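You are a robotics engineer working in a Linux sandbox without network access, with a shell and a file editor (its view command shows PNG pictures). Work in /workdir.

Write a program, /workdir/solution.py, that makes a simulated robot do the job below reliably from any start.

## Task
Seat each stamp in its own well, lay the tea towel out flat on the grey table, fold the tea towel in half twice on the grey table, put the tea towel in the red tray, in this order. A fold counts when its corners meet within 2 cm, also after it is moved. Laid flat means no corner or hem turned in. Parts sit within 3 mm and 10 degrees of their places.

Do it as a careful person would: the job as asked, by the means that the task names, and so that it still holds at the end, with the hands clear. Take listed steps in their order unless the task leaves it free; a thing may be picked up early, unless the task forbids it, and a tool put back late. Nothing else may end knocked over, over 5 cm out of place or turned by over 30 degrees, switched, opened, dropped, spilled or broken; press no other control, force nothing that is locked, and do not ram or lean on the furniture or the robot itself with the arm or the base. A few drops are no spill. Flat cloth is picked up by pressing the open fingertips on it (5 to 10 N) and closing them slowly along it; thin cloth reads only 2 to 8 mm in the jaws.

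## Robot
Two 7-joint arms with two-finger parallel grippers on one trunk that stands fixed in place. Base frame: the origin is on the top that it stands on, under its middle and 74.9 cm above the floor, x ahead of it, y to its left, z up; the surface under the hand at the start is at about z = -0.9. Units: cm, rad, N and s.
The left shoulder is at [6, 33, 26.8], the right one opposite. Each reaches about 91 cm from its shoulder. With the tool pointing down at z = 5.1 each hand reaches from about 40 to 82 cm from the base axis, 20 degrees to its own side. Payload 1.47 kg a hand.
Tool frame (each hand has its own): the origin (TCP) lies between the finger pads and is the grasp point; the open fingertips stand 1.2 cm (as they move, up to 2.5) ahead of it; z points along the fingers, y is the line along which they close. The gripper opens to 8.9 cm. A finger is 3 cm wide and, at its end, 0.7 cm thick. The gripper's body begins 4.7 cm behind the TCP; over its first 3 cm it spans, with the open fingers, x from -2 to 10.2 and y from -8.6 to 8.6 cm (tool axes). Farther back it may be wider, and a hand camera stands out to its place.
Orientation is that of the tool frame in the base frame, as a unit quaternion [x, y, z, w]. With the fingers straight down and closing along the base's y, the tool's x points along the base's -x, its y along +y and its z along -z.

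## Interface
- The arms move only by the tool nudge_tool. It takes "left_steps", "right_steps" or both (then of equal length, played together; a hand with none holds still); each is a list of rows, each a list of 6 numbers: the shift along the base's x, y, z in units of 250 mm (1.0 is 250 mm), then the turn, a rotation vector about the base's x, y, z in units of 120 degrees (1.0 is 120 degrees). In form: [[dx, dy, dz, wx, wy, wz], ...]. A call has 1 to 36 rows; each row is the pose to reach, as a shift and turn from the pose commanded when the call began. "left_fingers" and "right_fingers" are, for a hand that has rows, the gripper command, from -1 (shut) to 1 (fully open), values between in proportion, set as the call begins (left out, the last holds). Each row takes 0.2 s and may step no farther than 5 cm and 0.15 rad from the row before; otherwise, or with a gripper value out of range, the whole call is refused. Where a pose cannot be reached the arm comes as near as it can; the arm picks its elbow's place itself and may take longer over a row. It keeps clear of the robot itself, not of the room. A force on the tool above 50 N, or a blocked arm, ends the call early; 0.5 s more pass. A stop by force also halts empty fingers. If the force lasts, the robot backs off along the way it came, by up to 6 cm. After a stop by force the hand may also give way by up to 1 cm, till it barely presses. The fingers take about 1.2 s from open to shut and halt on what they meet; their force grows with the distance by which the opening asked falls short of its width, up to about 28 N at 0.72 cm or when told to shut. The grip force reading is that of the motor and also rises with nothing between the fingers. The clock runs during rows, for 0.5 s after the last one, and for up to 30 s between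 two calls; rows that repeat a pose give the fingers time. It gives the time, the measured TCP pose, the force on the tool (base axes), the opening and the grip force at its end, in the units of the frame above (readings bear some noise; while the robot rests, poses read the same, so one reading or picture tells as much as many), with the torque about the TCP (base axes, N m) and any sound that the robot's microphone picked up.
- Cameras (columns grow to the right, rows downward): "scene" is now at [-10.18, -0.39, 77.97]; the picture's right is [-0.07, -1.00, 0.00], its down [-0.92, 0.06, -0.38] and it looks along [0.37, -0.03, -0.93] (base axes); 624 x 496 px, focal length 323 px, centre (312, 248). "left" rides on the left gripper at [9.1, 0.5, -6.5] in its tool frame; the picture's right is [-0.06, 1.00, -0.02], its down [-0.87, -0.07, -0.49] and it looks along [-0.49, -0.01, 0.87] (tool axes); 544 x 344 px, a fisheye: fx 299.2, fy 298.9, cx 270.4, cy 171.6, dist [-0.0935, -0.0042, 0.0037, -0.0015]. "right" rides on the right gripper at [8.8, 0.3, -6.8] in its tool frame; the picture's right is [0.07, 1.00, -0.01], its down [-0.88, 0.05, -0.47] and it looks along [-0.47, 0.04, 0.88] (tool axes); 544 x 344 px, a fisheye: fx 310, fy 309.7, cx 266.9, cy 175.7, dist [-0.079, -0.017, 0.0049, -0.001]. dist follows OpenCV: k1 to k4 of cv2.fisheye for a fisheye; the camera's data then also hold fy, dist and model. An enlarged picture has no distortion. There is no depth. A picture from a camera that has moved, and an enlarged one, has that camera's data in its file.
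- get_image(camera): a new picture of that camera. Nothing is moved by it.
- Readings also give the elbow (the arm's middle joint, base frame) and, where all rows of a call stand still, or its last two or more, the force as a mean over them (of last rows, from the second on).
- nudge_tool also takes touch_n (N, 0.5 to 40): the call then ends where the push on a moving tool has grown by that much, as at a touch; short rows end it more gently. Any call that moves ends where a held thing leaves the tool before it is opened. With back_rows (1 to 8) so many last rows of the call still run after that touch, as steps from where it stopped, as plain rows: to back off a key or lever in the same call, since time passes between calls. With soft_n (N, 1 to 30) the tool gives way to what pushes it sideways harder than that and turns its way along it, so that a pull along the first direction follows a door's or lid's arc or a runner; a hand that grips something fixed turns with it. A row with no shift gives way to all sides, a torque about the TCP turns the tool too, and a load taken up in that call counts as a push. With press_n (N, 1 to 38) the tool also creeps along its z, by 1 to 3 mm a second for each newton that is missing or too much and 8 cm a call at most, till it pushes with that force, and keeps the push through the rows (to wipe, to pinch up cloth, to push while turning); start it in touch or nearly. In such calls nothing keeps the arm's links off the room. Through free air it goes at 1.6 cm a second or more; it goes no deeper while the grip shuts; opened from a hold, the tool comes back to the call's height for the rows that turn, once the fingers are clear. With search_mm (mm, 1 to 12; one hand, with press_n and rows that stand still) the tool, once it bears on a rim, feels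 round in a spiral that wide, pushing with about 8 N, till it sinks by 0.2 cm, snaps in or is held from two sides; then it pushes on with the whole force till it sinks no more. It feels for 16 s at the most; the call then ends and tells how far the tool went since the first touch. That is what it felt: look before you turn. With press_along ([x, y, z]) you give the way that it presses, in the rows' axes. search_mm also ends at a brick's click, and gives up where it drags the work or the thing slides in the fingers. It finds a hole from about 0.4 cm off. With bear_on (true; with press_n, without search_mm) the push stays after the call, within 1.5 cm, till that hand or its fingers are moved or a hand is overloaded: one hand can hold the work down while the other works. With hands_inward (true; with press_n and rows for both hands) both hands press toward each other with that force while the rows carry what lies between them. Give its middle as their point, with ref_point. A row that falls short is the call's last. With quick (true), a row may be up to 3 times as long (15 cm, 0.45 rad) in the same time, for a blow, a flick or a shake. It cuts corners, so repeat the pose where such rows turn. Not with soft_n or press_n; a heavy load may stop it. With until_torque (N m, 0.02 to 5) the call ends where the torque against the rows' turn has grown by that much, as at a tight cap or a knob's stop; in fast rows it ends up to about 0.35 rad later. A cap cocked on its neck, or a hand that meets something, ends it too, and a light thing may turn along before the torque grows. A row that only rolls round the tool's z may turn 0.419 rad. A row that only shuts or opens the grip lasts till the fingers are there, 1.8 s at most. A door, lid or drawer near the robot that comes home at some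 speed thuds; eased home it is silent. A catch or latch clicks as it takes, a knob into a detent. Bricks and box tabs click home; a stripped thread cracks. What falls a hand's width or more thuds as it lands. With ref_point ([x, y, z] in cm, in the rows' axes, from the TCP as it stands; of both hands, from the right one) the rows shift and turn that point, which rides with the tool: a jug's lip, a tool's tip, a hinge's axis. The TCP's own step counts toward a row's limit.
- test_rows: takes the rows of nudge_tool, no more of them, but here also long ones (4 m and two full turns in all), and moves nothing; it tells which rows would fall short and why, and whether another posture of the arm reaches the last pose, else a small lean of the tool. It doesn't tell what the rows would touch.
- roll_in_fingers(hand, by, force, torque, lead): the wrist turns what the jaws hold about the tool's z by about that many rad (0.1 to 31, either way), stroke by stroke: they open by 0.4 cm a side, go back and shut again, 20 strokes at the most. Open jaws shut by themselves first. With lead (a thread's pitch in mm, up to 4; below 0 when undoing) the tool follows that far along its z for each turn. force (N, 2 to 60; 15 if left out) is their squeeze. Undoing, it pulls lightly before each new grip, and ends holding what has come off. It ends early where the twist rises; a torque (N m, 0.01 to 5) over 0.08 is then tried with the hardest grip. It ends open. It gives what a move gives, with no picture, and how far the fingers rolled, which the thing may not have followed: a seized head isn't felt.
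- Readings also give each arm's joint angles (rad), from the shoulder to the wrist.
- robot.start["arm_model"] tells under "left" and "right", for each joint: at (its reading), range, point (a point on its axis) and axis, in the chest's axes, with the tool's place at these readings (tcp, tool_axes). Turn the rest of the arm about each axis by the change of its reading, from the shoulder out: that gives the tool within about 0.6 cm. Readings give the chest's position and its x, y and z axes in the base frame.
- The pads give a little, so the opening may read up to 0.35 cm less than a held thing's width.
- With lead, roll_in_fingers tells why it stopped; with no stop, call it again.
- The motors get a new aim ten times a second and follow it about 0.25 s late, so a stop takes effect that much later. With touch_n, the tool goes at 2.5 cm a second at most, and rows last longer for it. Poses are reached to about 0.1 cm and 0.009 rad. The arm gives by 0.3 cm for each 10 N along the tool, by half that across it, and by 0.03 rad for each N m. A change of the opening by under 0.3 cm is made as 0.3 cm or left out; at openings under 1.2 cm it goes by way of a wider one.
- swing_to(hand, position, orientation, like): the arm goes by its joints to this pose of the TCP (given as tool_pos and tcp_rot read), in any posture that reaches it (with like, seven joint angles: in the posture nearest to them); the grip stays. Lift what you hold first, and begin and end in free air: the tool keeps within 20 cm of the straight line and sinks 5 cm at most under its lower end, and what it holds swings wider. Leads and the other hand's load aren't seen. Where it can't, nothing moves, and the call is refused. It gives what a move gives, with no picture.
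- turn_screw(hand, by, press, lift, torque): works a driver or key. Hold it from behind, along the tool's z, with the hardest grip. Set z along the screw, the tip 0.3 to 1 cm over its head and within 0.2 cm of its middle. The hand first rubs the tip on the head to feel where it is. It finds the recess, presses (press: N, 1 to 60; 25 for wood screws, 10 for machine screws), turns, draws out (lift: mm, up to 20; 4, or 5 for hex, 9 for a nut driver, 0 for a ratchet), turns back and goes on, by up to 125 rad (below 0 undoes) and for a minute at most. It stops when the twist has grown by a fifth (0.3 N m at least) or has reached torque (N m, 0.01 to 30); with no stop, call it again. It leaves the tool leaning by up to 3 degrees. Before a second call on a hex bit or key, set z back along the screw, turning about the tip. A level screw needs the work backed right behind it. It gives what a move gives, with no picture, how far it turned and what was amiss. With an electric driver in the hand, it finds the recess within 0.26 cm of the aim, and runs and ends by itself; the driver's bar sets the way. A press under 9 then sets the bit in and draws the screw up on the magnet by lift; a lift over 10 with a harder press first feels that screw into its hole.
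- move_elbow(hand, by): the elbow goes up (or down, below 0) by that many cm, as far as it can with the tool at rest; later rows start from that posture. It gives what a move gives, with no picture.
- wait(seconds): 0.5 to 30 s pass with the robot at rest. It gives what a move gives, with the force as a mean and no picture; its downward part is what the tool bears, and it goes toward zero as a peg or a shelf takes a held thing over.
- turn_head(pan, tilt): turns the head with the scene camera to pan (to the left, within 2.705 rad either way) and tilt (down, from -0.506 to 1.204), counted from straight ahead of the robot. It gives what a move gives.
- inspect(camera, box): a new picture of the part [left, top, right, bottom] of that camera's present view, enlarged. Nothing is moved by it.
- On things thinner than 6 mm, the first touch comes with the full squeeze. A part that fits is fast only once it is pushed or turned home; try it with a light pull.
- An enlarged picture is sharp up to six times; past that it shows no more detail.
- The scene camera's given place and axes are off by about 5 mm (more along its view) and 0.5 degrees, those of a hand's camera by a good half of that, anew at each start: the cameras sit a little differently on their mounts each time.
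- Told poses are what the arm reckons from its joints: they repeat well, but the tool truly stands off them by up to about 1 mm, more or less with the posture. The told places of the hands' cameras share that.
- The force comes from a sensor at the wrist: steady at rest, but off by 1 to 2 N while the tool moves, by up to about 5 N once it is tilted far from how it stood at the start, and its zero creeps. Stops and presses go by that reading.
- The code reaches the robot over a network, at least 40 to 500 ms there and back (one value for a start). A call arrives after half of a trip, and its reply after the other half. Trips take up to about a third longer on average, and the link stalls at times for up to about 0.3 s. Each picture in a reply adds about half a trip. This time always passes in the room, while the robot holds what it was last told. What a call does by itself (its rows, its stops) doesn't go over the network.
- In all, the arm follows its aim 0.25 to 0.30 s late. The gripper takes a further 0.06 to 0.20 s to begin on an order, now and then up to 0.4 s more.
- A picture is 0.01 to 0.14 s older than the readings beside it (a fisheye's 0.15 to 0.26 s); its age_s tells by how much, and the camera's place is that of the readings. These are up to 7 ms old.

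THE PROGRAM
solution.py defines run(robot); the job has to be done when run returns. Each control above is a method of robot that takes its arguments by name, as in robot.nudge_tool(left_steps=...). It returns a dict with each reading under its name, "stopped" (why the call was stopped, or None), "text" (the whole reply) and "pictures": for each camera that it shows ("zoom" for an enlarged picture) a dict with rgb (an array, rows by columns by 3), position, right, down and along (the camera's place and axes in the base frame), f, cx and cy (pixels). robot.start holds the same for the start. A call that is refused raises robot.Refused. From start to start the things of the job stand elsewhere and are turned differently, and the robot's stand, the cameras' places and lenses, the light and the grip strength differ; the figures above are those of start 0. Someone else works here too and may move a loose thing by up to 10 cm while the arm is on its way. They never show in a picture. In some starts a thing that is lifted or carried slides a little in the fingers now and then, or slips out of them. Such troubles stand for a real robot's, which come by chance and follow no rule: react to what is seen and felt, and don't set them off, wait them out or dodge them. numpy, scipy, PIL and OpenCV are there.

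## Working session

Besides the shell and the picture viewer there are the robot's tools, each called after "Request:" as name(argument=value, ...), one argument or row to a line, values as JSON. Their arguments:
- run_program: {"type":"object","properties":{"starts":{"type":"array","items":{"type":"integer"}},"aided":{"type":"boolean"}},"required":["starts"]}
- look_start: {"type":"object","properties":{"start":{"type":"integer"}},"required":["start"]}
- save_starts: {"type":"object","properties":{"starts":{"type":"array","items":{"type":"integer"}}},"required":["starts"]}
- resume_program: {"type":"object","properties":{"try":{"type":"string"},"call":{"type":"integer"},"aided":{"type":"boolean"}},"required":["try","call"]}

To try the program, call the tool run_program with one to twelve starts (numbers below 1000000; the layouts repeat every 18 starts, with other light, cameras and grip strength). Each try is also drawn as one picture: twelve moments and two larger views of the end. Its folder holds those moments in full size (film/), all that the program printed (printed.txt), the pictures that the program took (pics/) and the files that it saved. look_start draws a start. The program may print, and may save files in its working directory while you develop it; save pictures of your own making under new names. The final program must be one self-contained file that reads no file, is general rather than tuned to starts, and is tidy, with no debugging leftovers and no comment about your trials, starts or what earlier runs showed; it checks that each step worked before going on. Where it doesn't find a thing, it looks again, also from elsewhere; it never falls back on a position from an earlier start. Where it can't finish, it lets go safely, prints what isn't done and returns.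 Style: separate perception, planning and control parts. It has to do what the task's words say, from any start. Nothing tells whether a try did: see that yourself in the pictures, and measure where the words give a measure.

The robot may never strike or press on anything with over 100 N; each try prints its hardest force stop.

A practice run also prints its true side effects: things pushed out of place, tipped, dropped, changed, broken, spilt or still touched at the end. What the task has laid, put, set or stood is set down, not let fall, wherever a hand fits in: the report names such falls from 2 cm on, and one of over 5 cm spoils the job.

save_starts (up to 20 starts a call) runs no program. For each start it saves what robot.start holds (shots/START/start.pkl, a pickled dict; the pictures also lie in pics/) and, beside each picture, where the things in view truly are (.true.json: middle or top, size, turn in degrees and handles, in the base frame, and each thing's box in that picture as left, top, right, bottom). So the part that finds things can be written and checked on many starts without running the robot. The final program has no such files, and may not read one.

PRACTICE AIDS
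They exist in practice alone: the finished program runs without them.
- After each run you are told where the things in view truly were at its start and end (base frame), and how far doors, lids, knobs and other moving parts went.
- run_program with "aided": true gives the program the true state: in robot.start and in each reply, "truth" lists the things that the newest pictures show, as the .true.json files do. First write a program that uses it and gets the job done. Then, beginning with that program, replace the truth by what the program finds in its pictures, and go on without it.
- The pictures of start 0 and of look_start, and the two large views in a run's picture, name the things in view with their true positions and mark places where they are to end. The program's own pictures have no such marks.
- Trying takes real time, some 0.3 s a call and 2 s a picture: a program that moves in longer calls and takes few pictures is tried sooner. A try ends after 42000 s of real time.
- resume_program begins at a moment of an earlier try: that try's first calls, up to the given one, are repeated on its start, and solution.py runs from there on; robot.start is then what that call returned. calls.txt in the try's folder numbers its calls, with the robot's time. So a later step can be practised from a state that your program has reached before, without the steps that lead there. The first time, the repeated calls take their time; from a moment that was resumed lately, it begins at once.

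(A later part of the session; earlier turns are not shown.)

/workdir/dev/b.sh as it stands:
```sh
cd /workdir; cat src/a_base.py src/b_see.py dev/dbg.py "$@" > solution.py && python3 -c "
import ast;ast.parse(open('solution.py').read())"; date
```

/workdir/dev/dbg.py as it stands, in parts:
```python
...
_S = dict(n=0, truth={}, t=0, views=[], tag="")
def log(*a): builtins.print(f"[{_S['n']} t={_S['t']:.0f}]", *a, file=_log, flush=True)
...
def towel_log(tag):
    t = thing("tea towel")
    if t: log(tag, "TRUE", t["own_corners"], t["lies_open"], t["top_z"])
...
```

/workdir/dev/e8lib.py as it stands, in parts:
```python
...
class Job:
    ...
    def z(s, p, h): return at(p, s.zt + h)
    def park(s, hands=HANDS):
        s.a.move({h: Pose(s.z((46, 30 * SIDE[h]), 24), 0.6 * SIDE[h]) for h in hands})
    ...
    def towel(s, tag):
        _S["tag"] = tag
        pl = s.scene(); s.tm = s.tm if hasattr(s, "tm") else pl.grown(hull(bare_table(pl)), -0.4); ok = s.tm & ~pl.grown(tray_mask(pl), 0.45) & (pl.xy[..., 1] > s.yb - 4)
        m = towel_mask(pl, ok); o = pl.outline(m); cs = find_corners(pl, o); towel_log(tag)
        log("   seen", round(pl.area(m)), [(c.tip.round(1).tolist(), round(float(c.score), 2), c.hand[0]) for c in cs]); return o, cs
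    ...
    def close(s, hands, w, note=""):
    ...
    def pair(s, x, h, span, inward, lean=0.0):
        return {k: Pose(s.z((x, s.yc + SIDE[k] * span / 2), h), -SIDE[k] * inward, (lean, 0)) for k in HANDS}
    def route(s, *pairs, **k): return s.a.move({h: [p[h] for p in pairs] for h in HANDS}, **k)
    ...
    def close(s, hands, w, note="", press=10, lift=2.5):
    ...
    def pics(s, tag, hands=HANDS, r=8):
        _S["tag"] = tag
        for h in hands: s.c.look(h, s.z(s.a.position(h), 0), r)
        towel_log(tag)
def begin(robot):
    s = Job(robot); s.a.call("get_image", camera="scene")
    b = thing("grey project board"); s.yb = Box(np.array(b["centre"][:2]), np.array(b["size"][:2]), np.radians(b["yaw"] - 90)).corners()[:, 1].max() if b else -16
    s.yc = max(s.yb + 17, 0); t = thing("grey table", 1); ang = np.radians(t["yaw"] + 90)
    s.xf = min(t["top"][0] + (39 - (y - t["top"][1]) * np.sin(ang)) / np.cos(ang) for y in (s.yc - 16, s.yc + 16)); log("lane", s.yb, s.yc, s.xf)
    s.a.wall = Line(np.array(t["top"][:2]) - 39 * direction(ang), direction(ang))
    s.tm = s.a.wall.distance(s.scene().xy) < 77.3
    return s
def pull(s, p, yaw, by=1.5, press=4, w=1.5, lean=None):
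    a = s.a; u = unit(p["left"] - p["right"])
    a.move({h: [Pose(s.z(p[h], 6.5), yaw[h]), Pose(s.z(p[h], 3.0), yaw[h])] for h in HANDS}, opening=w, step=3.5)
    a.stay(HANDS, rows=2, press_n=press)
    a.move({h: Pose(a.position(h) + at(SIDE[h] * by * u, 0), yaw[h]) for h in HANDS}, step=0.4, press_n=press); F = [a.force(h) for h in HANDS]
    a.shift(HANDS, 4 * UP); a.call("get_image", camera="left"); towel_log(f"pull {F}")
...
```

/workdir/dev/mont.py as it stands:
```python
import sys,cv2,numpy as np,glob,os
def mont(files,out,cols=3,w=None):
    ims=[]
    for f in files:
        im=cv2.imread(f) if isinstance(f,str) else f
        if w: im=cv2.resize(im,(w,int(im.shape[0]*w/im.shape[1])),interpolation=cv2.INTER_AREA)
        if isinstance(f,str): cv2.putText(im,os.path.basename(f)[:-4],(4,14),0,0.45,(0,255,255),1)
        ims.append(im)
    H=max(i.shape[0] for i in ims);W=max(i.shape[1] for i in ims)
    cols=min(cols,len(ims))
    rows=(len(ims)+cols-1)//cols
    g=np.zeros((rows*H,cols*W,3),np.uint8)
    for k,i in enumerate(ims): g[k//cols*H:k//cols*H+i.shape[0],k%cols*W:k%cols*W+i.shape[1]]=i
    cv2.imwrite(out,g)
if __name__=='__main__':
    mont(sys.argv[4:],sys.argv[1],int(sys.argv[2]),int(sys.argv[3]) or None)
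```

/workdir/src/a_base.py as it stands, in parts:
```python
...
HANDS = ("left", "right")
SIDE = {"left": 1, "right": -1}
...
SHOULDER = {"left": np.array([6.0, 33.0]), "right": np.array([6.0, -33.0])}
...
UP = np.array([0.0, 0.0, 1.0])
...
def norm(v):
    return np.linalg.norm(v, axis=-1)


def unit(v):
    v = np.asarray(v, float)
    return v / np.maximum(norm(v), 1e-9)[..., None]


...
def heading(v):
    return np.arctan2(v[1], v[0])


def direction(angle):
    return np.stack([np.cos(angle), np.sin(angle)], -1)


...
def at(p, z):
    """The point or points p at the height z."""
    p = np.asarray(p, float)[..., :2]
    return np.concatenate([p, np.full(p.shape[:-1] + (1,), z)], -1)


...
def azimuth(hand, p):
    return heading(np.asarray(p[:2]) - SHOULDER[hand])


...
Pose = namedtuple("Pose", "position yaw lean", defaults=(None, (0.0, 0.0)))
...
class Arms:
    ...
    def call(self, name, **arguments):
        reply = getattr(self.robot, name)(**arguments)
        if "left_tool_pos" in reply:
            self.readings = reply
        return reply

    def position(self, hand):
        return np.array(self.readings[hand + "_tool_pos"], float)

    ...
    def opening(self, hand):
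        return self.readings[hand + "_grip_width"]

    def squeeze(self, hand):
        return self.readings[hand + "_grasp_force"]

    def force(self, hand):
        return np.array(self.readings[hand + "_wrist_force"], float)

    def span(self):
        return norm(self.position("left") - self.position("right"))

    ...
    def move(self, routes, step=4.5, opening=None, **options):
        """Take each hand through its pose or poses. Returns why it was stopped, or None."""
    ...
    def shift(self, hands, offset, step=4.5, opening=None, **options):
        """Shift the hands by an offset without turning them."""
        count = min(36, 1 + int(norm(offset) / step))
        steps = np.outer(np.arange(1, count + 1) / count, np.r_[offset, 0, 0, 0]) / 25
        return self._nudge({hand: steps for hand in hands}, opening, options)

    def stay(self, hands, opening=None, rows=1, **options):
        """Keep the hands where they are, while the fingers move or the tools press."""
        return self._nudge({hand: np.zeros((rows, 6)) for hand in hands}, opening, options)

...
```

```bash
cd /workdir && cat dev/e8lib.py; cat dev/e9.py; cat dev/vw.py
```

```text
GRIP_INSET = 2.6
class Job:
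    def __init__(s, robot):
        s.a = Arms(robot); s.c = Cameras(s.a); s.zt = thing("grey table", 1)["top"][2]
        s.rng = np.random.default_rng(int(abs(s.a.position("left")).sum() * 100)); s.flip = {}
    def z(s, p, h): return at(p, s.zt + h)
    def park(s, hands=HANDS):
        s.a.move({h: Pose(s.z((46, 30 * SIDE[h]), 24), 0.6 * SIDE[h]) for h in hands})
    def scene(s):
        c = s.z((35, 2), 0); return Plan(s.c.look("scene", c, 31), c, 31, 0.125)
    def towel(s, tag):
        _S["tag"] = tag
        pl = s.scene(); s.tm = s.tm if hasattr(s, "tm") else pl.grown(hull(bare_table(pl)), -0.4); ok = s.tm & ~pl.grown(tray_mask(pl), 0.45) & (pl.xy[..., 1] > s.yb - 4)
        m = towel_mask(pl, ok); o = pl.outline(m); cs = find_corners(pl, o); towel_log(tag)
        log("   seen", round(pl.area(m)), [(c.tip.round(1).tolist(), round(float(c.score), 2), c.hand[0]) for c in cs]); return o, cs
    def refine(s, h, c):
        p = s.z(c.tip, 0.1); pl = Plan(s.c.look(h, p, 9), p, 10, 0.08)
        cs = find_corners(pl, pl.outline(towel_mask(pl, ~pl.grown(tray_mask(pl), 0.45) & (pl.xy[..., 0] < s.xf - 0.5))))
        cs = [k for k in cs if norm(k.tip - c.tip) < 3]
        if not cs: log("   no refine"); return c
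        k = min(cs, key=lambda k: norm(k.tip - c.tip) - 3 * k.score); log("   refined", k.tip, round(k.score, 2), k.hand); return k
    def posture(s, h):
        a = s.a; q = np.array(a.readings[h + "_joint angles"]); t = q[0] + q[2]; q[0], q[2] = t + 0.5, -0.5; t0 = _S["t"]
        a.call("swing_to", hand=h, position=a.position(h).tolist(), orientation=list(a.readings[h + "_tcp_rot"]), like=q.tolist())
        log("posture", h, q, a.readings[h + "_joint angles"], _S["t"] - t0)
    def close(s, hands, w, note=""):
        a = s.a; t0 = _S["t"]; press = [6, 10][s.rng.integers(2)]; slow = s.rng.integers(2); soft = s.rng.random() < 0.3
        a.stay(hands, rows=4, press_n=press)
        tq = lambda: [round(float(a.axes(h)[:, 0] @ a.readings[h + "_ft_torque"]) * 100 / max(1, a.force(h)[2]), 1) for h in hands]
        T0 = tq()
        if soft: a.stay(hands, rows=4, press_n=press, soft_n=2)
        T1 = tq(); F0 = [a.force(h)[2] for h in hands]; z0 = [round(a.position(h)[2] - s.zt, 2) for h in hands]
        for x in np.linspace(w, 1.25, 5 if slow else 2)[1:]: a.stay(hands, x, press_n=press)
        F1 = [a.force(h)[2] for h in hands]
        a.stay(hands, 0.5); a.shift(hands, 0.2 * UP, opening=0); a.stay(hands, 0, 2)
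        r = [(a.opening(h), a.squeeze(h)) for h in hands]
        a.shift(hands, 2.5 * UP, step=1.5)
        for i, h in enumerate(hands): log("PINCH", _S["tag"], note or "bis", "w", w, "p", press, "slow", slow, "soft", int(soft), h[0], "off", T0[i], T1[i], "F", F0[i], F1[i], "z0", z0[i], "closed", *r[i], "lifted", a.opening(h), a.squeeze(h), "dt", round(_S["t"] - t0, 1))
        return all(a.opening(h) > 0.04 for h in hands)
    def take(s, h, c):
        a = s.a
        for k in range(4):
            w = [4.5, 6][s.rng.integers(2)]; inset = w / 2 + 0.9
            a.go(h, s.z(c.tip - inset * c.outward, 13), heading(-c.outward), opening=w)
            c = s.refine(h, c)
            a.go(h, s.z(c.tip - inset * c.outward, 3.0), heading(-c.outward), step=3)
            if s.close([h], w): return c
        raise Setback("no grip")
    def held(s, hands=HANDS):
        if not all(s.a.opening(h) > 0.04 for h in hands): raise Setback("lost " + str([s.a.opening(h) for h in hands]))
    def pair(s, x, h, span, inward, lean=0.0):
        return {k: Pose(s.z((x, s.yc + SIDE[k] * span / 2), h), -SIDE[k] * inward, (lean, 0)) for k in HANDS}
    def route(s, *pairs, **k): return s.a.move({h: [p[h] for p in pairs] for h in HANDS}, **k)
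    def stretch(s, x, h, inward, most, lean=0.0):
        a = s.a
        a.move({k: Pose(s.z(a.position(k), 16)) for k in HANDS}, step=3.5); d = max(a.span(), 23)
        u = (a.position("left") - a.position("right"))[:2]; m = (a.position("left") + a.position("right"))[:2] / 2
        half = wrap(np.pi / 2 - heading(u)) / 2; m = (m + (x + 8, s.yc)) / 2
        mid = {k: Pose(s.z(m + SIDE[k] * turned(unit(u), half) * d / 2, (16 + h) / 2), -half - SIDE[k] * inward) for k in HANDS}
        s.route(mid, s.pair(x, h, d, inward, lean), step=3.5); s.held()
        st = s.route(s.pair(x, h, most, inward, lean), step=0.3, touch_n=3)
        log("stretch", round(d, 1), "->", round(a.span(), 1), a.force("left"), a.force("right"), bool(st)); s.held(); return a.span()
    def let_go(s, hands, w=5):
        s.a.stay(hands, w); s.a.shift(hands, 10 * UP, step=3)
    def flatten(s):
        a = s.a
        o, cs = s.towel("heap"); c = max(cs, key=lambda c: min(c.score, 0.88) - 0.001 * c.tip[0]); H = c.hand; O = OTHER[H]; sg = SIDE[H]
        s.take(H, c)
        a.move({H: [Pose(s.z((26, s.yc), 25)), Pose(s.z((18, s.yc - 4 * sg), 55), -2.0 * sg)]}, step=4); s.held([H]); a.stay([H], rows=3)
        a.go(H, s.z((58, s.yc + 12 * sg), 22), -2.2 * sg, step=3)
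        for k in range(3):
            s.held([H]); o, cs = s.towel("kite" if k == 0 else "spread"); p = a.position(H)
            good = [c for c in cs if c.score > 0.84 and c.hand == O and 19 < norm(s.z(c.tip, TIP) - p) < 31 and k > 0]
            if good:
                s.take(O, max(good, key=lambda c: c.score))
                span = s.stretch(46, 45, 0.6, 52)
                if span < 31: break
            else:
                far = o[norm(o - p[:2]).argmax()]; u = unit(p[:2] - far)
                c = min(cs, key=lambda c: norm(c.tip - far) - 5 * c.score)
                if norm(c.tip - far) > 5: c = Corner(far, turned(u, .7), turned(u, -.7), 0)
                s.take(O, c)
                span = s.stretch(36, 35, np.pi / 2, 56, -0.2)
            span -= 2.5
            s.route(s.pair(27, 35, span, np.pi / 2, -0.5), step=2); a.stay(HANDS, rows=4); s.c.look("scene", s.z((30, 0), 15), 25); towel_log("crown hang")
            s.route(s.pair(36, 24, span, np.pi / 2, -0.3), s.pair(57, 12, span, np.pi / 2), step=2.5); s.held()
            s.c.look("scene", s.z((40, 0), 0), 28); towel_log("crown")
            a.go(O, s.z((s.xf - 7, s.yc - 13 * sg), 5), step=3); s.let_go([O]); s.park([O])
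        else: raise Setback("no partner")
        xe = s.xf - 42.5; span -= 0.7; _S["tag"] = "hang"
        s.route(s.pair(s.xf + 2, 44, span, np.pi / 4, 0.3), s.pair(s.xf + 2, 38, span, np.pi / 4, 0.3), step=2); s.held(); s.c.look("scene", s.z((52, 0), 10), 25); towel_log("hang")
        s.route(s.pair(xe + 14, 10, span, np.pi / 4), s.pair(xe + 3, 4.2, span, np.pi / 4), s.pair(xe, 3.1, span, np.pi / 4), step=2.2); s.held()
        s.let_go(HANDS); s.route(s.pair(36, 20, 30, 0)); s.park(); s.towel("laid")
    def far_pinch(s, kind, w):
        a = s.a; C = s.C(); i = np.argsort(-C[:, 0])[:2]; i = i[np.argsort(-C[i, 1])]; s.idx = dict(zip(HANDS, i)); g = {}; yaw = {}; s.ins = {}
        for h in HANDS:
            k = s.idx[h]; c = Corner(C[k], unit(C[3 - k] - C[k]), unit(C[k ^ 1] - C[k]), 1); e = w / 2 + 0.9
            s.ins = dict(bis=(e * .707, e * .707), hemA=(1.7, e), hemB=(e, 1.7), across=((e + .6) * .707,) * 2)[kind]
            g[h] = c.tip + s.ins[0] * c.short + s.ins[1] * c.long
            yaw[h] = dict(bis=heading(c.outward), hemA=heading(-c.short), hemB=heading(-c.long), across=heading(c.long - c.short))[kind]
        a.move({h: [Pose(s.z(g[h], 10), yaw[h]), Pose(s.z(g[h], 3.0), yaw[h])] for h in HANDS}, opening=w, step=3.5); s.g, s.yaw = g, yaw
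        return s.close(HANDS, w, kind)
    def study(s):
        a = s.a
        for kind in s.rng.permutation(["bis", "hemA", "hemB", "across"]):
            w = [3.5, 4.5, 6][s.rng.integers(3)]; _S["tag"] = "study"; s.far_pinch(kind, w); _S["tag"] = f"study {kind} {w}"
            s.c.look("left", a.position("left") - TIP * UP, 7)
            a.shift(HANDS, np.array([0.0, 0, -2.3]), step=1.5); s.let_go(HANDS, w + 0.5); s.c.look("left", s.z(s.g["left"], 0), 8); towel_log("after " + kind)
    def C(s): return np.array(thing("tea towel")["own_corners"])[:, :2]
    def arc(s, g, t, yaw, height, lean):
        R = {}
        for h in HANDS:
            u = unit(t[h] - g[h])
            R[h] = [Pose(s.z(g[h] + (t[h] - g[h]) * f, TIP + z), yaw[h], -u * lean * f) for f, z in ((0.15, height * .55), (0.33, height * .9), (0.5, height), (0.67, height * .85), (0.85, height * .45), (1, 1.2 + lean * 1.5))]
        s.a.move(R, step=2.2); s.held()
    def fold1(s):
        a = s.a; _S["tag"] = "fold1"; kind = ["bis", "hemA", "hemB"][s.rng.integers(3)]
        for w in (4.5, 6, 6):
            if s.far_pinch(kind, w): break
            a.shift(HANDS, -2.3 * UP); s.let_go(HANDS); s.c.look("left", s.z(s.g["left"], 0), 8)
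        a.shift(HANDS, np.array([10, 0, 0.]), step=2); s.towel("dragged"); C = s.C(); t = {}; g = {}; idx = s.idx; yaw = s.yaw
        for h in HANDS:
            k = idx[h] ^ 1; g[h] = a.position(h)[:2]; t[h] = C[k] + s.ins[0] * unit(C[3 - k] - C[k]) + s.ins[1] * unit(C[k ^ 1] - C[k])
        _S["tag"] = f"fold1 {kind} {w}"
        lean = [0, 0.5][s.rng.integers(2)]; log("fold1 lean", lean)
        s.arc(g, t, yaw, 15, lean)
        for h in HANDS: s.c.look(h, a.position(h) - TIP * UP, 6)
        s.let_go(HANDS)
        for h in HANDS: s.c.look(h, s.z(t[h], 0), 8)
        s.park(); s.towel("fold1"); s.idx = idx
    def fold2(s):
        a = s.a; o, cs = s.towel("pre2"); B = Box.around(o); log("box", B)
        w = [4.5, 6][s.rng.integers(2)]; ins = (w * 0.5 + 1.4) / 2 ** .5; fx, fy = 1 - 2 * ins / B.size
        g = dict(left=B.point(fx, fy), right=B.point(-fx, fy)); t = dict(left=B.point(fx, -fy), right=B.point(-fx, -fy))
        yaw = dict(left=B.yaw + np.pi / 4, right=B.yaw + 3 * np.pi / 4); _S["tag"] = "fold2"
        a.move({h: [Pose(s.z(g[h], 12), yaw[h]), Pose(s.z(g[h], 3.4), yaw[h])] for h in HANDS}, opening=w, step=3.5)
        s.close(HANDS, w); a.shift(HANDS, np.array([0, -1.5, 3.]), step=2)
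        for h in HANDS: s.c.look(h, a.position(h) - TIP * UP, 7)
        towel_log("fold2 lifted"); s.arc(g, t, yaw, 11, 0); s.let_go(HANDS); s.park(); s.towel("fold2")
    def room(s):
        a = s.a; c = s.z((42, 30), 3); pl = Plan(s.c.look("scene", c, 26), c, 26, 0.2); B = Box.around(pl.xy[largest(tray_mask(pl))]); log("tray", B, thing("red tray"))
        d = s.yc + 20 - B.corners()[:, 1].min()
        if d < 1: return
        g = B.point(0, -0.98); yaw = B.yaw
        a.move({"left": [Pose(s.z(g, 12), yaw), Pose(s.z(g, TIP + 1.1), yaw)]}, opening=5); a.stay(["left"], 0); log("tray grip", a.opening("left"), a.squeeze("left"), a.force("left"))
        a.shift(["left"], np.array([0, d, 0]), step=2); log("tray moved", d, a.force("left")); s.let_go(["left"]); s.park(["left"])
    def close(s, hands, w, note="", press=10, lift=2.5):
        a = s.a; t0 = _S["t"]
        a.stay(hands, rows=3, press_n=press); z0 = [round(a.position(h)[2] - s.zt, 2) for h in hands]
        a.stay(hands, 1.25, press_n=press)
        a.stay(hands, 0.5); a.shift(hands, 0.3 * UP, opening=0); a.stay(hands, 0, 2)
        r = [(a.opening(h), a.squeeze(h)) for h in hands]
        a.shift(hands, lift * UP, step=1.5)
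        for i, h in enumerate(hands): log("PINCH", _S["tag"], note or "bis", "w", w, h[0], "z0", z0[i], "closed", *r[i], "lifted", a.opening(h), a.squeeze(h), "dt", round(_S["t"] - t0, 1))
        return all(a.opening(h) > 0.04 for h in hands)
    def smooth_off(s, hands, w=7, press=5):
        a = s.a; a.stay(hands, rows=3, press_n=press); a.stay(hands, 3.5, press_n=press); a.stay(hands, w, rows=3, press_n=press); log("smooth", [(a.position(h)[2] - s.zt, a.force(h)[2]) for h in hands]); a.shift(hands, 10 * UP, step=3)
    def pics(s, tag, hands=HANDS, r=8):
        _S["tag"] = tag
        for h in hands: s.c.look(h, s.z(s.a.position(h), 0), r)
        towel_log(tag)
def begin(robot):
    s = Job(robot); s.a.call("get_image", camera="scene")
    b = thing("grey project board"); s.yb = Box(np.array(b["centre"][:2]), np.array(b["size"][:2]), np.radians(b["yaw"] - 90)).corners()[:, 1].max() if b else -16
    s.yc = max(s.yb + 17, 0); t = thing("grey table", 1); ang = np.radians(t["yaw"] + 90)
    s.xf = min(t["top"][0] + (39 - (y - t["top"][1]) * np.sin(ang)) / np.cos(ang) for y in (s.yc - 16, s.yc + 16)); log("lane", s.yb, s.yc, s.xf)
    s.a.wall = Line(np.array(t["top"][:2]) - 39 * direction(ang), direction(ang))
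    s.tm = s.a.wall.distance(s.scene().xy) < 77.3
    return s
def pull(s, p, yaw, by=1.5, press=4, w=1.5, lean=None):
    a = s.a; u = unit(p["left"] - p["right"])
    a.move({h: [Pose(s.z(p[h], 6.5), yaw[h]), Pose(s.z(p[h], 3.0), yaw[h])] for h in HANDS}, opening=w, step=3.5)
    a.stay(HANDS, rows=2, press_n=press)
    a.move({h: Pose(a.position(h) + at(SIDE[h] * by * u, 0), yaw[h]) for h in HANDS}, step=0.4, press_n=press); F = [a.force(h) for h in HANDS]
    a.shift(HANDS, 4 * UP); a.call("get_image", camera="left"); towel_log(f"pull {F}")
def bil(C, u, v): return (C[0] * (1 - v) + C[3] * v) * (1 - u) + (C[1] * (1 - v) + C[2] * v) * u
def run(robot):
    s = begin(robot); a = s.a; Y = dict(left=np.pi / 2, right=np.pi / 2)
    for u in (0.96, 0.66, 0.35, 0.035):
        C = s.C(); pull(s, dict(left=bil(C, u, 0.95), right=bil(C, u, 0.05)), dict(left=-0.3, right=0.3))
    s.route(s.pair(36, 20, 30, 0)); s.park(); s.towel("pulled")
    C = s.C(); g = dict(left=bil(C, .5, 0.93), right=bil(C, .5, 0.07)); yaw = heading(g["left"] - g["right"]); _S["tag"] = "fold1"
    a.move({h: [Pose(s.z(g[h], 10), yaw), Pose(s.z(g[h], 3.0), yaw)] for h in HANDS}, opening=4.5, step=3.5); s.close(HANDS, 4.5)
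    d = a.span(); m = (g["left"] + g["right"]) / 2
    def P(m, z, yaw, d, flip=0, lean=0): return {h: Pose(s.z(np.array(m) + SIDE[h] * d / 2 * direction(yaw), z), yaw + (flip if h == "right" else 0), -SIDE[h] * lean * direction(yaw)) for h in HANDS}
    s.route(P(m, 26, yaw, d), step=3); s.pics("hang1", ["left"], 20)
    s.route(P((40, s.yc - 18), 26, 0, d), step=3); a.stay(HANDS, rows=3); s.c.look("scene", s.z((40, -15), 10), 22); towel_log("hang1b")
    s.route(P((39, s.yc - 16), 22.5, 0, d), P((38, s.yc - 7), 18, 0, d), P((37, s.yc + 8), 4.5, 0, d), P((37, s.yc + 9.5), 3.3, 0, d), step=2); s.pics("down1")
    a.stay(HANDS, 3); a.shift(HANDS, np.array([0, 3, 1.5]), step=1); a.shift(HANDS, 9 * UP); s.pics("free1"); s.park(); s.towel("fold1")
"""vw.py RUN starts(comma|all) regex(on 'n cam tag stack') cols width [pick e.g. -1 or 0:3]"""
import sys,glob,re,pickle,cv2,numpy as np
sys.path.insert(0,'dev')
from mont import mont
def load(d):
    out=[]
    try:
        with open(d+'/views.pkl','rb') as f:
            while True:
                try: out.append(pickle.load(f))
                except EOFError: break
    except FileNotFoundError: pass
    return out
def dec(p):
    p=dict(p);p['rgb']=cv2.imdecode(p['rgb'],1);return p
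def dirs(run,starts='all'):
    ds=sorted(glob.glob(f'runs/{int(run):03d}_*'),key=lambda d:int(re.findall(r'start(\d+)',d)[0]))
    return ds if starts=='all' else [d for s in starts.split(',') for d in ds if re.findall(r'start(\d+)',d)[0]==s]
def key(p): return f"{p['n']} {p['cam']} {p['tag']} {' '.join(p['stack'])}"
if __name__=='__main__':
    ims=[]
    for d in dirs(sys.argv[1],sys.argv[2]):
        V=[p for p in load(d) if re.search(sys.argv[3],key(p))]
        if len(sys.argv)>6:
            s=sys.argv[6]; V=V[slice(*[int(x) if x else None for x in s.split(':')])] if ':' in s else V[int(s):][:1]
        for p in V:
            im=dec(p)['rgb'][...,::-1];w=int(sys.argv[5]);im=cv2.resize(im,(w,im.shape[0]*w//im.shape[1]),interpolation=cv2.INTER_AREA)
            cv2.putText(im,f"s{d.split('start')[1]} {p['n']} {p['cam'][0]} {p['tag']}",(3,12),0,0.42,(255,0,255),1);ims.append(im)
    print(len(ims));mont(ims,'out/m.png',int(sys.argv[4]))
```

```bash
cd /workdir && cat runs/014_start9/log.txt | cut -c1-260 | head -60; python3 dev/vw.py 13 2 "." 5 350
```

```text
[4 t=0] lane -16.105059996428402 0.8949400035715982 58.3
[10 t=159] pull [array([ 0.2, -2.7,  3.4]), array([0.1, 2.7, 3.7])] TRUE [[14.3, -14.0, 1.4], [55.9, -10.0, -0.3], [54.5, 21.6, -0.1], [12.5, 15.8, -0.2]] 0.92 1.4
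[15 t=166] pull [array([ 0.1, -2.9,  3.7]), array([0.2, 3.3, 2.8])] TRUE [[14.4, -13.8, 1.4], [55.8, -9.8, -0.3], [54.6, 21.4, -0.1], [12.4, 15.9, -0.3]] 0.92 1.4
[20 t=173] pull [array([-0.4, -3.1,  3.9]), array([-0.5,  3.6,  4.2])] TRUE [[14.0, -13.7, 1.2], [55.6, -9.8, -0.3], [54.4, 21.0, -0.1], [12.3, 16.5, -0.3]] 0.93 1.2
[25 t=182] pull [array([ 0.4, -2.2,  2.6]), array([0.4, 3.1, 3.4])] TRUE [[13.9, -14.4, 0.4], [55.6, -9.8, -0.3], [54.4, 21.0, -0.1], [11.9, 16.7, -0.3]] 0.95 0.5
[28 t=188] pulled TRUE [[13.9, -14.4, 0.4], [55.6, -9.8, -0.3], [54.4, 21.0, -0.1], [11.9, 16.7, -0.3]] 0.95 0.5
[28 t=188]    seen 1338 [([14.1, -13.7], 0.75, 'r'), ([55.7, -9.0], 0.9, 'l'), ([55.3, 22.3], 0.78, 'r'), ([12.1, 17.6], 0.9, 'l')]
[36 t=208] PINCH fold1 bis w 4.5 l z0 2.52 closed 0.25 27.9 lifted 0.25 28.0 dt 11.7
[36 t=208] PINCH fold1 bis w 4.5 r z0 2.44 closed 0.25 27.6 lifted 0.25 28.4 dt 11.7
[38 t=210] hang1 TRUE [[34.3, -13.0, 3.0], [34.8, -10.2, 3.4], [33.9, 20.0, 3.0], [32.1, 18.1, 3.0]] 0.07 24.5
[39 t=215]   SHORT left [ 53.43 -17.11  25.6 ] 0 at [ 52.88 -16.29  25.49] 0.05 route run
[41 t=217] hang1b TRUE [[23.4, -15.4, 3.0], [26.0, -16.2, 3.5], [56.3, -16.4, 3.0], [54.6, -15.1, 3.0]] 0.08 24.5
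[44 t=222] down1 TRUE [[20.6, -9.0, -0.2], [22.5, -9.5, -0.3], [53.6, -9.6, 0.0], [51.9, -9.1, -0.3]] 0.49 1.9
[49 t=229] free1 TRUE [[20.6, -9.0, -0.2], [22.5, -9.5, -0.3], [53.6, -9.6, 0.0], [51.9, -9.1, -0.3]] 0.5 1.7
[51 t=234] fold1 TRUE [[20.6, -9.0, -0.2], [22.5, -9.5, -0.3], [53.6, -9.6, 0.0], [51.9, -9.1, -0.3]] 0.5 1.7
[51 t=234]    seen 710 [([53.8, -8.7], 0.93, 'r'), ([53.7, 12.9], 0.24, 'r'), ([22.0, 12.8], 0.27, 'l'), ([20.7, -7.7], 0.58, 'l')]
9
```

View /workdir/out/m.png

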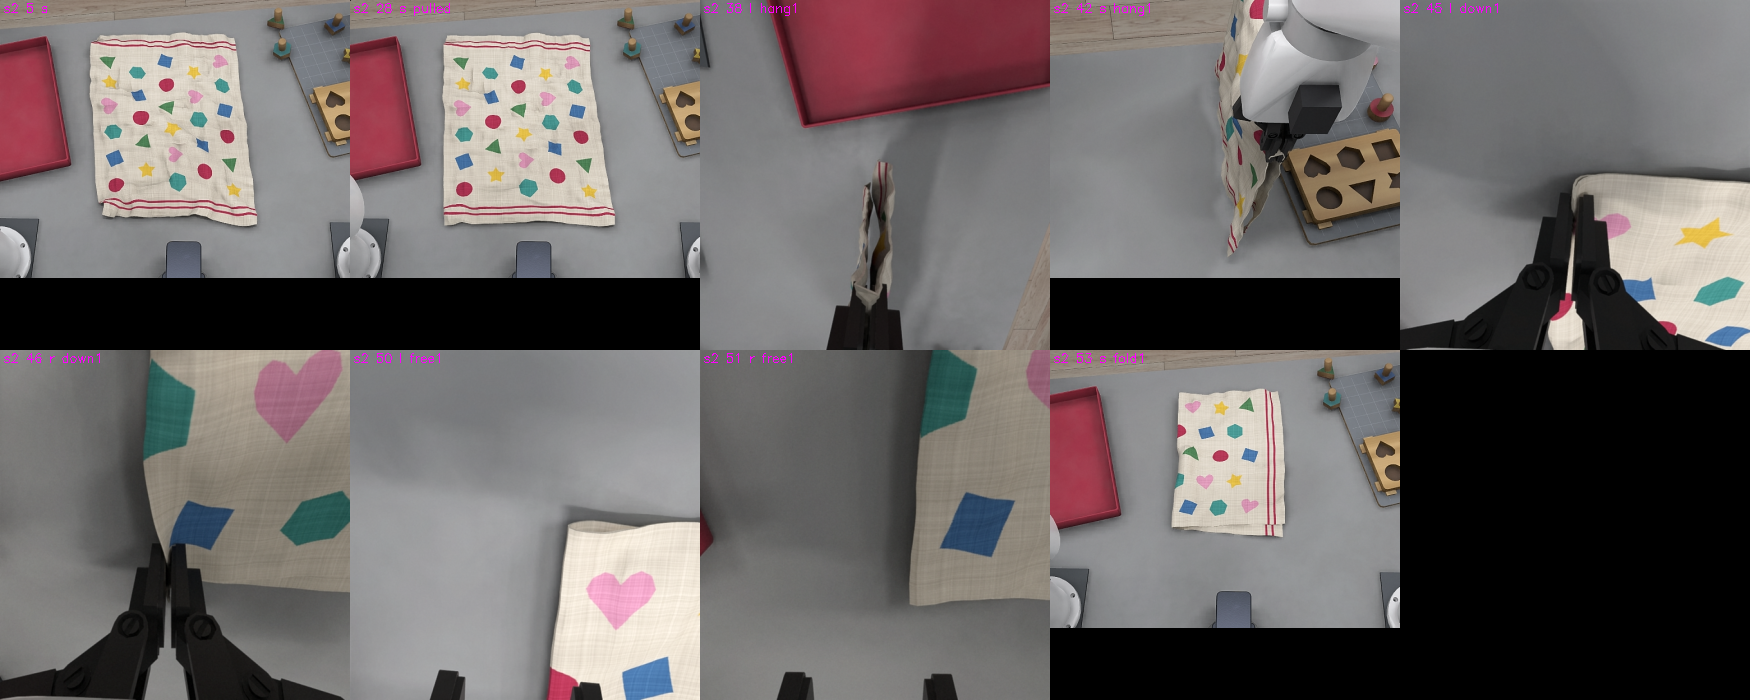

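```bash
cd /workdir && ls -la --time-style=full-iso runs/013_start2 runs/014_start9 | cut -c30-120; tail -3 runs/013_start2/calls.txt | cut -c1-200; tail -3 runs/014_start9/calls.txt | cut -c1-200; cat dev/fit.py | head -80
```

```text
4096 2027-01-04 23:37:45.184963291 +0000 .
4096 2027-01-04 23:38:25.252964756 +0000 ..
2994 1970-01-01 00:00:00.000000000 +0000 calls.txt
4096 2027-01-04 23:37:45.176963291 +0000 film
8381 1970-01-01 00:00:00.000000000 +0000 film.png
1930 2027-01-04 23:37:29.020962701 +0000 log.txt
5072 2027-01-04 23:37:28.320962675 +0000 moves.pkl
4096 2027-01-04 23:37:28.880133411 +0000 pics
   0 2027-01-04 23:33:21.785071259 +0000 printed.txt
0311 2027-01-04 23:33:21.516378645 +0000 solution.py
7660 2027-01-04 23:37:28.900962696 +0000 views.pkl



4096 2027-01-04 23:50:15.280990707 +0000 .
4096 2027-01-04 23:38:25.252964756 +0000 ..
2525 1970-01-01 00:00:00.000000000 +0000 calls.txt
4096 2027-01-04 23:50:15.272990707 +0000 film
3291 1970-01-01 00:00:00.000000000 +0000 film.png
1906 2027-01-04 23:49:57.508990057 +0000 log.txt
9515 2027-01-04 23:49:56.752990030 +0000 moves.pkl
4096 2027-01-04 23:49:57.359567728 +0000 pics
   0 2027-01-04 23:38:25.525493255 +0000 printed.txt
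0311 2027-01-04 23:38:25.258349021 +0000 solution.py
6846 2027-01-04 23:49:57.380990053 +0000 views.pkl
140 199.5 s inspect
141 203.4 s nudge_tool
142 203.5 s inspect
118 230.1 s inspect
119 233.7 s nudge_tool
120 234.1 s inspect
import json,sys,numpy as np,cv2
from scipy import ndimage as ndi
def rect(c,a,b,yaw):
    d=np.array([np.cos(yaw),np.sin(yaw)]);n=np.array([-d[1],d[0]])
    return np.array([np.array(c[:2])+i*a/2*d+j*b/2*n for i,j in((1,1),(-1,1),(-1,-1),(1,-1))])
ims=[]
for s in range(18):
    th={}
    for c in ('scene','right','left'):
        for t in json.load(open(f'shots/{s}/pics/000_{c}.true.json'))['things']: th.setdefault((t['name'],'top' in t),t)
    tb=th[('grey table',True)]; tr=th.get(('red tray',False)) or dict(th[('red tray',True)],centre=th[('red tray',True)]['top']); b=th[('grey project board',False)];h=th[('wooden stamp holder',False)]
    R=lambda t,k='centre':rect(t[k],max(t['size'][:2]),min(t['size'][:2]),np.radians(t['yaw']))
    im=np.zeros((70*3,130*3,3),np.uint8)
    P=lambda p:np.int32(np.c_[(65-p[:,1])*3,(66-p[:,0])*3])
    cv2.fillPoly(im,[P(R(tb,'top'))],(128,128,128));cv2.fillPoly(im,[P(R(tr))],(0,0,200));cv2.fillPoly(im,[P(R(b))],(200,100,100));cv2.fillPoly(im,[P(R(h))],(50,150,200))
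    cv2.circle(im,tuple(P(np.zeros((1,2)))[0]),18,(255,255,255),-1)
    for y in(33,-33): cv2.fillPoly(im,[P(rect((5,y),17,15,0))],(255,255,255))
    free=(im==128).all(-1); D=(ndi.distance_transform_edt(free)-ndi.distance_transform_edt(~free))/3
    best=(-99,)
    for yaw in range(-90,90,3):
        r=rect((0,0),42,30,np.radians(yaw)); e=np.vstack([r[i]+(r[(i+1)%4]-r[i])*u for i in range(4) for u in np.linspace(0,1,30)])
        C=np.stack(np.meshgrid(np.arange(20,45,.5),np.arange(-15,15,.5)),-1).reshape(-1,2)
        q=P((C[:,None]+e).reshape(-1,2)); d=D[q[:,1].clip(0,209),q[:,0].clip(0,389)].reshape(len(C),-1).min(1)
        if d.max()>best[0]: best=(d.max(),C[d.argmax()],yaw)
    print(s,round(best[0],1),best[1],best[2])
    cv2.polylines(im,[P(rect(best[1],42,30,np.radians(best[2])))],True,(0,255,255));cv2.putText(im,str(s),(5,20),0,.6,(255,255,255));ims.append(im)
cv2.imwrite('out/m.png',np.vstack([np.hstack(ims[i:i+3]) for i in range(0,18,3)]))
```

```bash
cd /workdir
cat > dev/e10.py <<'E'
def bil(C, u, v): return (C[0] * (1 - v) + C[3] * v) * (1 - u) + (C[1] * (1 - v) + C[2] * v) * u
def pull2(s, p, by=1.5, press=4, w=1.0):
    a = s.a; u = unit(p["left"] - p["right"])
    lean = {h: unit(SHOULDER[h] - p[h]) * np.clip((28 - norm(p[h] - SHOULDER[h])) / 25, 0, 0.4) for h in HANDS}
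    yaw = {h: azimuth(h, p[h]) for h in HANDS}
    a.move({h: [Pose(s.z(p[h], 6.5), yaw[h], lean[h]), Pose(s.z(p[h], 3.0), yaw[h], lean[h])] for h in HANDS}, opening=w, step=3.5)
    a.stay(HANDS, rows=2, press_n=press)
    a.move({h: Pose(a.position(h) + at(SIDE[h] * by * u, 0), yaw[h], lean[h]) for h in HANDS}, step=0.4, press_n=press); F = [a.force(h) for h in HANDS]
    a.shift(HANDS, 4 * UP); a.call("get_image", camera="left"); C = s.C(); towel_log(f"pull {by} {F} diag {norm(C[0]-C[2]):.1f} {norm(C[1]-C[3]):.1f}")
def run(robot):
    s = begin(robot); a = s.a
    for u in (0.66, 0.35):
        C = s.C(); pull(s, dict(left=bil(C, u, 0.95), right=bil(C, u, 0.05)), dict(left=-0.3, right=0.3))
    C = s.C(); pull(s, dict(left=bil(C, .07, 0.93), right=bil(C, .07, 0.07)), dict(left=-0.3, right=0.3))
    for k in range(3):
        C = s.C(); d = norm(C[0] - C[2]) - norm(C[1] - C[3])
        if d < 0.5: break
        p = dict(left=bil(C, 0.06, 0.92), right=bil(C, 0.95, 0.05))
        pull(s, p, dict(left=-0.3, right=0.3), by=0.3 + 0.3 * d, press=5); C = s.C(); log("diag", norm(C[0] - C[2]), norm(C[1] - C[3]))
    s.route(s.pair(36, 20, 30, 0)); s.park(); s.towel("pulled")
    C = s.C(); g = dict(left=bil(C, .5, 0.93), right=bil(C, .5, 0.07)); yaw = heading(g["left"] - g["right"]); _S["tag"] = "fold1"
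    a.move({h: [Pose(s.z(g[h], 10), yaw), Pose(s.z(g[h], 3.0), yaw)] for h in HANDS}, opening=4.5, step=3.5); s.close(HANDS, 4.5)
    d = a.span(); m = (g["left"] + g["right"]) / 2
    def P(m, z, yaw, d, flip=0, lean=0): return {h: Pose(s.z(np.array(m) + SIDE[h] * d / 2 * direction(yaw), z), yaw + (flip if h == "right" else 0), -SIDE[h] * lean * direction(yaw)) for h in HANDS}
    s.route(P(m, 26, yaw, d), step=3)
    s.route(P((38, s.yc - 18), 26, 0, d), step=3); a.stay(HANDS, rows=3)
    s.route(P((38, s.yc - 16), 22.5, 0, d), P((38, s.yc - 7), 18, 0, d), P((38, s.yc + 8), 4.5, 0, d), P((38, s.yc + 9.5), 3.3, 0, d), step=2)
    a.stay(HANDS, 3); a.shift(HANDS, np.array([0, 3, 0.0]), step=1); a.shift(HANDS, 9 * UP); s.park(); o, cs = s.towel("fold1")
    C = s.C(); hem = C.mean(0); crease = np.array([38, hem[1] + 20.8]); u = unit(crease - hem); yaw = heading(u); m = (hem + crease) / 2; d = 17; _S["tag"] = "fold2"
    s.route(P(m, 12, yaw, d + 6, np.pi), P(m, 6, yaw, d, np.pi), P(m, 3.3, yaw, d, np.pi), opening=4.5, step=3.5); log("at", a.position("left"), a.position("right")); s.pics("pre2", r=6)
    s.close(HANDS, 4.5); s.pics("lift2", r=7)
    s.route(P(m, 20, yaw, d, np.pi), step=3); m = np.array([44, s.yb + 13]); yaw = np.pi / 2
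    s.route(P(m, 20, yaw, d, np.pi), step=3); s.pics("hang2", r=14); X = np.array([1., 0])
    s.route(P(m - 2 * X, 17, yaw, d, np.pi), P(m - 9 * X, 13.5, yaw, d, np.pi), P(m - 19 * X, 4.8, yaw, d, np.pi), P(m - 20.5 * X, 3.6, yaw, d, np.pi), step=2); s.pics("down2", r=9)
    a.stay(HANDS, 2.5); a.shift(HANDS, 9 * UP, step=2); s.pics("free2", r=12); s.park(); s.towel("fold2"); m = m - 20.5 * X
    s.route(P(m, 12, yaw, d + 6, np.pi), P(m, 7, yaw, d, np.pi), P(m, 3.8, yaw, d, np.pi), opening=4.5, step=3.5); s.pics("re", r=5); log("F", a.force("left"), a.force("right"))
    a.stay(HANDS, 0); log("regrip", [(a.opening(h), a.squeeze(h)) for h in HANDS]); s.pics("re2", r=5)
    s.route(P(m + 4 * X, 12, yaw, d, np.pi), P(m + 12 * X, 22, yaw, d, np.pi), step=3); s.pics("hang3", r=14); m = np.array([48, s.yb + 16])
    s.route(P(m, 20, yaw, d, np.pi), step=3)
    s.route(P(m - 2 * X, 17, yaw, d, np.pi), P(m - 8 * X, 13.5, yaw, d, np.pi), P(m - 15 * X, 4.8, yaw, d, np.pi), P(m - 16.5 * X, 3.6, yaw, d, np.pi), step=2)
    a.stay(HANDS, 3); a.shift(HANDS, np.array([-3, 0, 0.0]), step=1); a.shift(HANDS, 9 * UP); s.park(); s.towel("moved")
E
sh dev/b.sh dev/e8lib.py dev/e10.py
```

```text
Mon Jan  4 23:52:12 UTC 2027
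```

Request:
resume_program(
  try="012_start2",
  call=89,
  aided=true,
)

```text
start 2: the program crashed; ended at 188 s after 47 calls; force stops 0; side effects: none; picture: runs/015_start2/film.png
truly, at the start (base frame, cm): yellow star stamp middle [49.7, -34.0, 2.2], turned 21.0 degrees; green triangle stamp middle [58.6, -19.7, 1.9], turned 123.0 degrees; red round stamp middle [49.4, -40.4, 2.2], turned -21.0 degrees; blue square stamp middle [57.6, -31.6, 2.2], turned -57.0 degrees; teal hexagon stamp middle [51.3, -19.8, 1.9], turned -162.0 degrees; pink heart stamp middle [59.4, -39.6, 2.2], turned 71.0 degrees; tea towel middle [39.2, 2.0, 1.4], its own corners [[27.4, -6.5, -0.3], [43.1, -2.3, -0.3], [45.6, 11.1, -0.3], [32.5, 9.3, -0.1]], 27% lying open; grey table top [21.4, 0.0, -0.4], turned -84.0 degrees; red tray top [35.9, 33.0, 0.0], turned -75.0 degrees; wooden stamp holder middle [37.9, -35.3, 0.9], turned 105.0 degrees; grey project board middle [44.7, -33.5, 0.1], turned 105.0 degrees; red tray middle [35.9, 33.0, 1.0], turned 105.0 degrees
truly, at the end (base frame, cm): yellow star stamp middle [49.7, -34.0, 2.2], turned 21.0 degrees; green triangle stamp middle [58.6, -19.7, 1.9], turned 123.0 degrees; red round stamp middle [49.4, -40.4, 2.2], turned -21.0 degrees; blue square stamp middle [57.6, -31.6, 2.2], turned -57.0 degrees; teal hexagon stamp middle [51.3, -19.8, 1.9], turned -162.0 degrees; pink heart stamp middle [59.4, -39.6, 2.2], turned 71.0 degrees; tea towel middle [34.0, 3.2, -0.2], its own corners [[12.8, -13.4, 0.5], [55.1, -10.7, -0.3], [54.1, 19.0, 0.7], [12.5, 17.3, -0.3]], 94% lying open; grey table top [21.4, 0.0, -0.4], turned -84.0 degrees; red tray top [36.1, 36.2, 0.0], turned -75.0 degrees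; red tray middle [36.1, 36.2, 1.0], turned 105.0 degrees; wooden stamp holder middle [37.9, -35.3, 0.9], turned 105.0 degrees; grey project board middle [44.7, -33.5, 0.1], turned 105.0 degrees
Traceback (most recent call last):
  File "solution.py", line 761, in run
    s.route(P((38, s.yc - 18), 26, 0, d), step=3); a.stay(HANDS, rows=3)
    ~~~~~~~^^^^^^^^^^^^^^^^^^^^^^^^^^^^^^^^^^^^^^
  File "solution.py", line 612, in route
    def route(s, *pairs, **k): return s.a.move({h: [p[h] for p in pairs] for h in HANDS}, **k)
                                      ~~~~~~~~^^^^^^^^^^^^^^^^^^^^^^^^^^^^^^^^^^^^^^^^^^^^^^^^
  File "solution.py", line 542, in _move
    s = _move0(self, routes, *a, **k)
  File "solution.py", line 231, in move
    self._mind_elbow(hand, rows[hand])
    ~~~~~~~~~~~~~~~~^^^^^^^^^^^^^^^^^^
  File "solution.py", line 221, in _mind_elbow
    raise Setback(f"the {hand} elbow has no room")
<run_path>.Setback: the right elbow has no room
```

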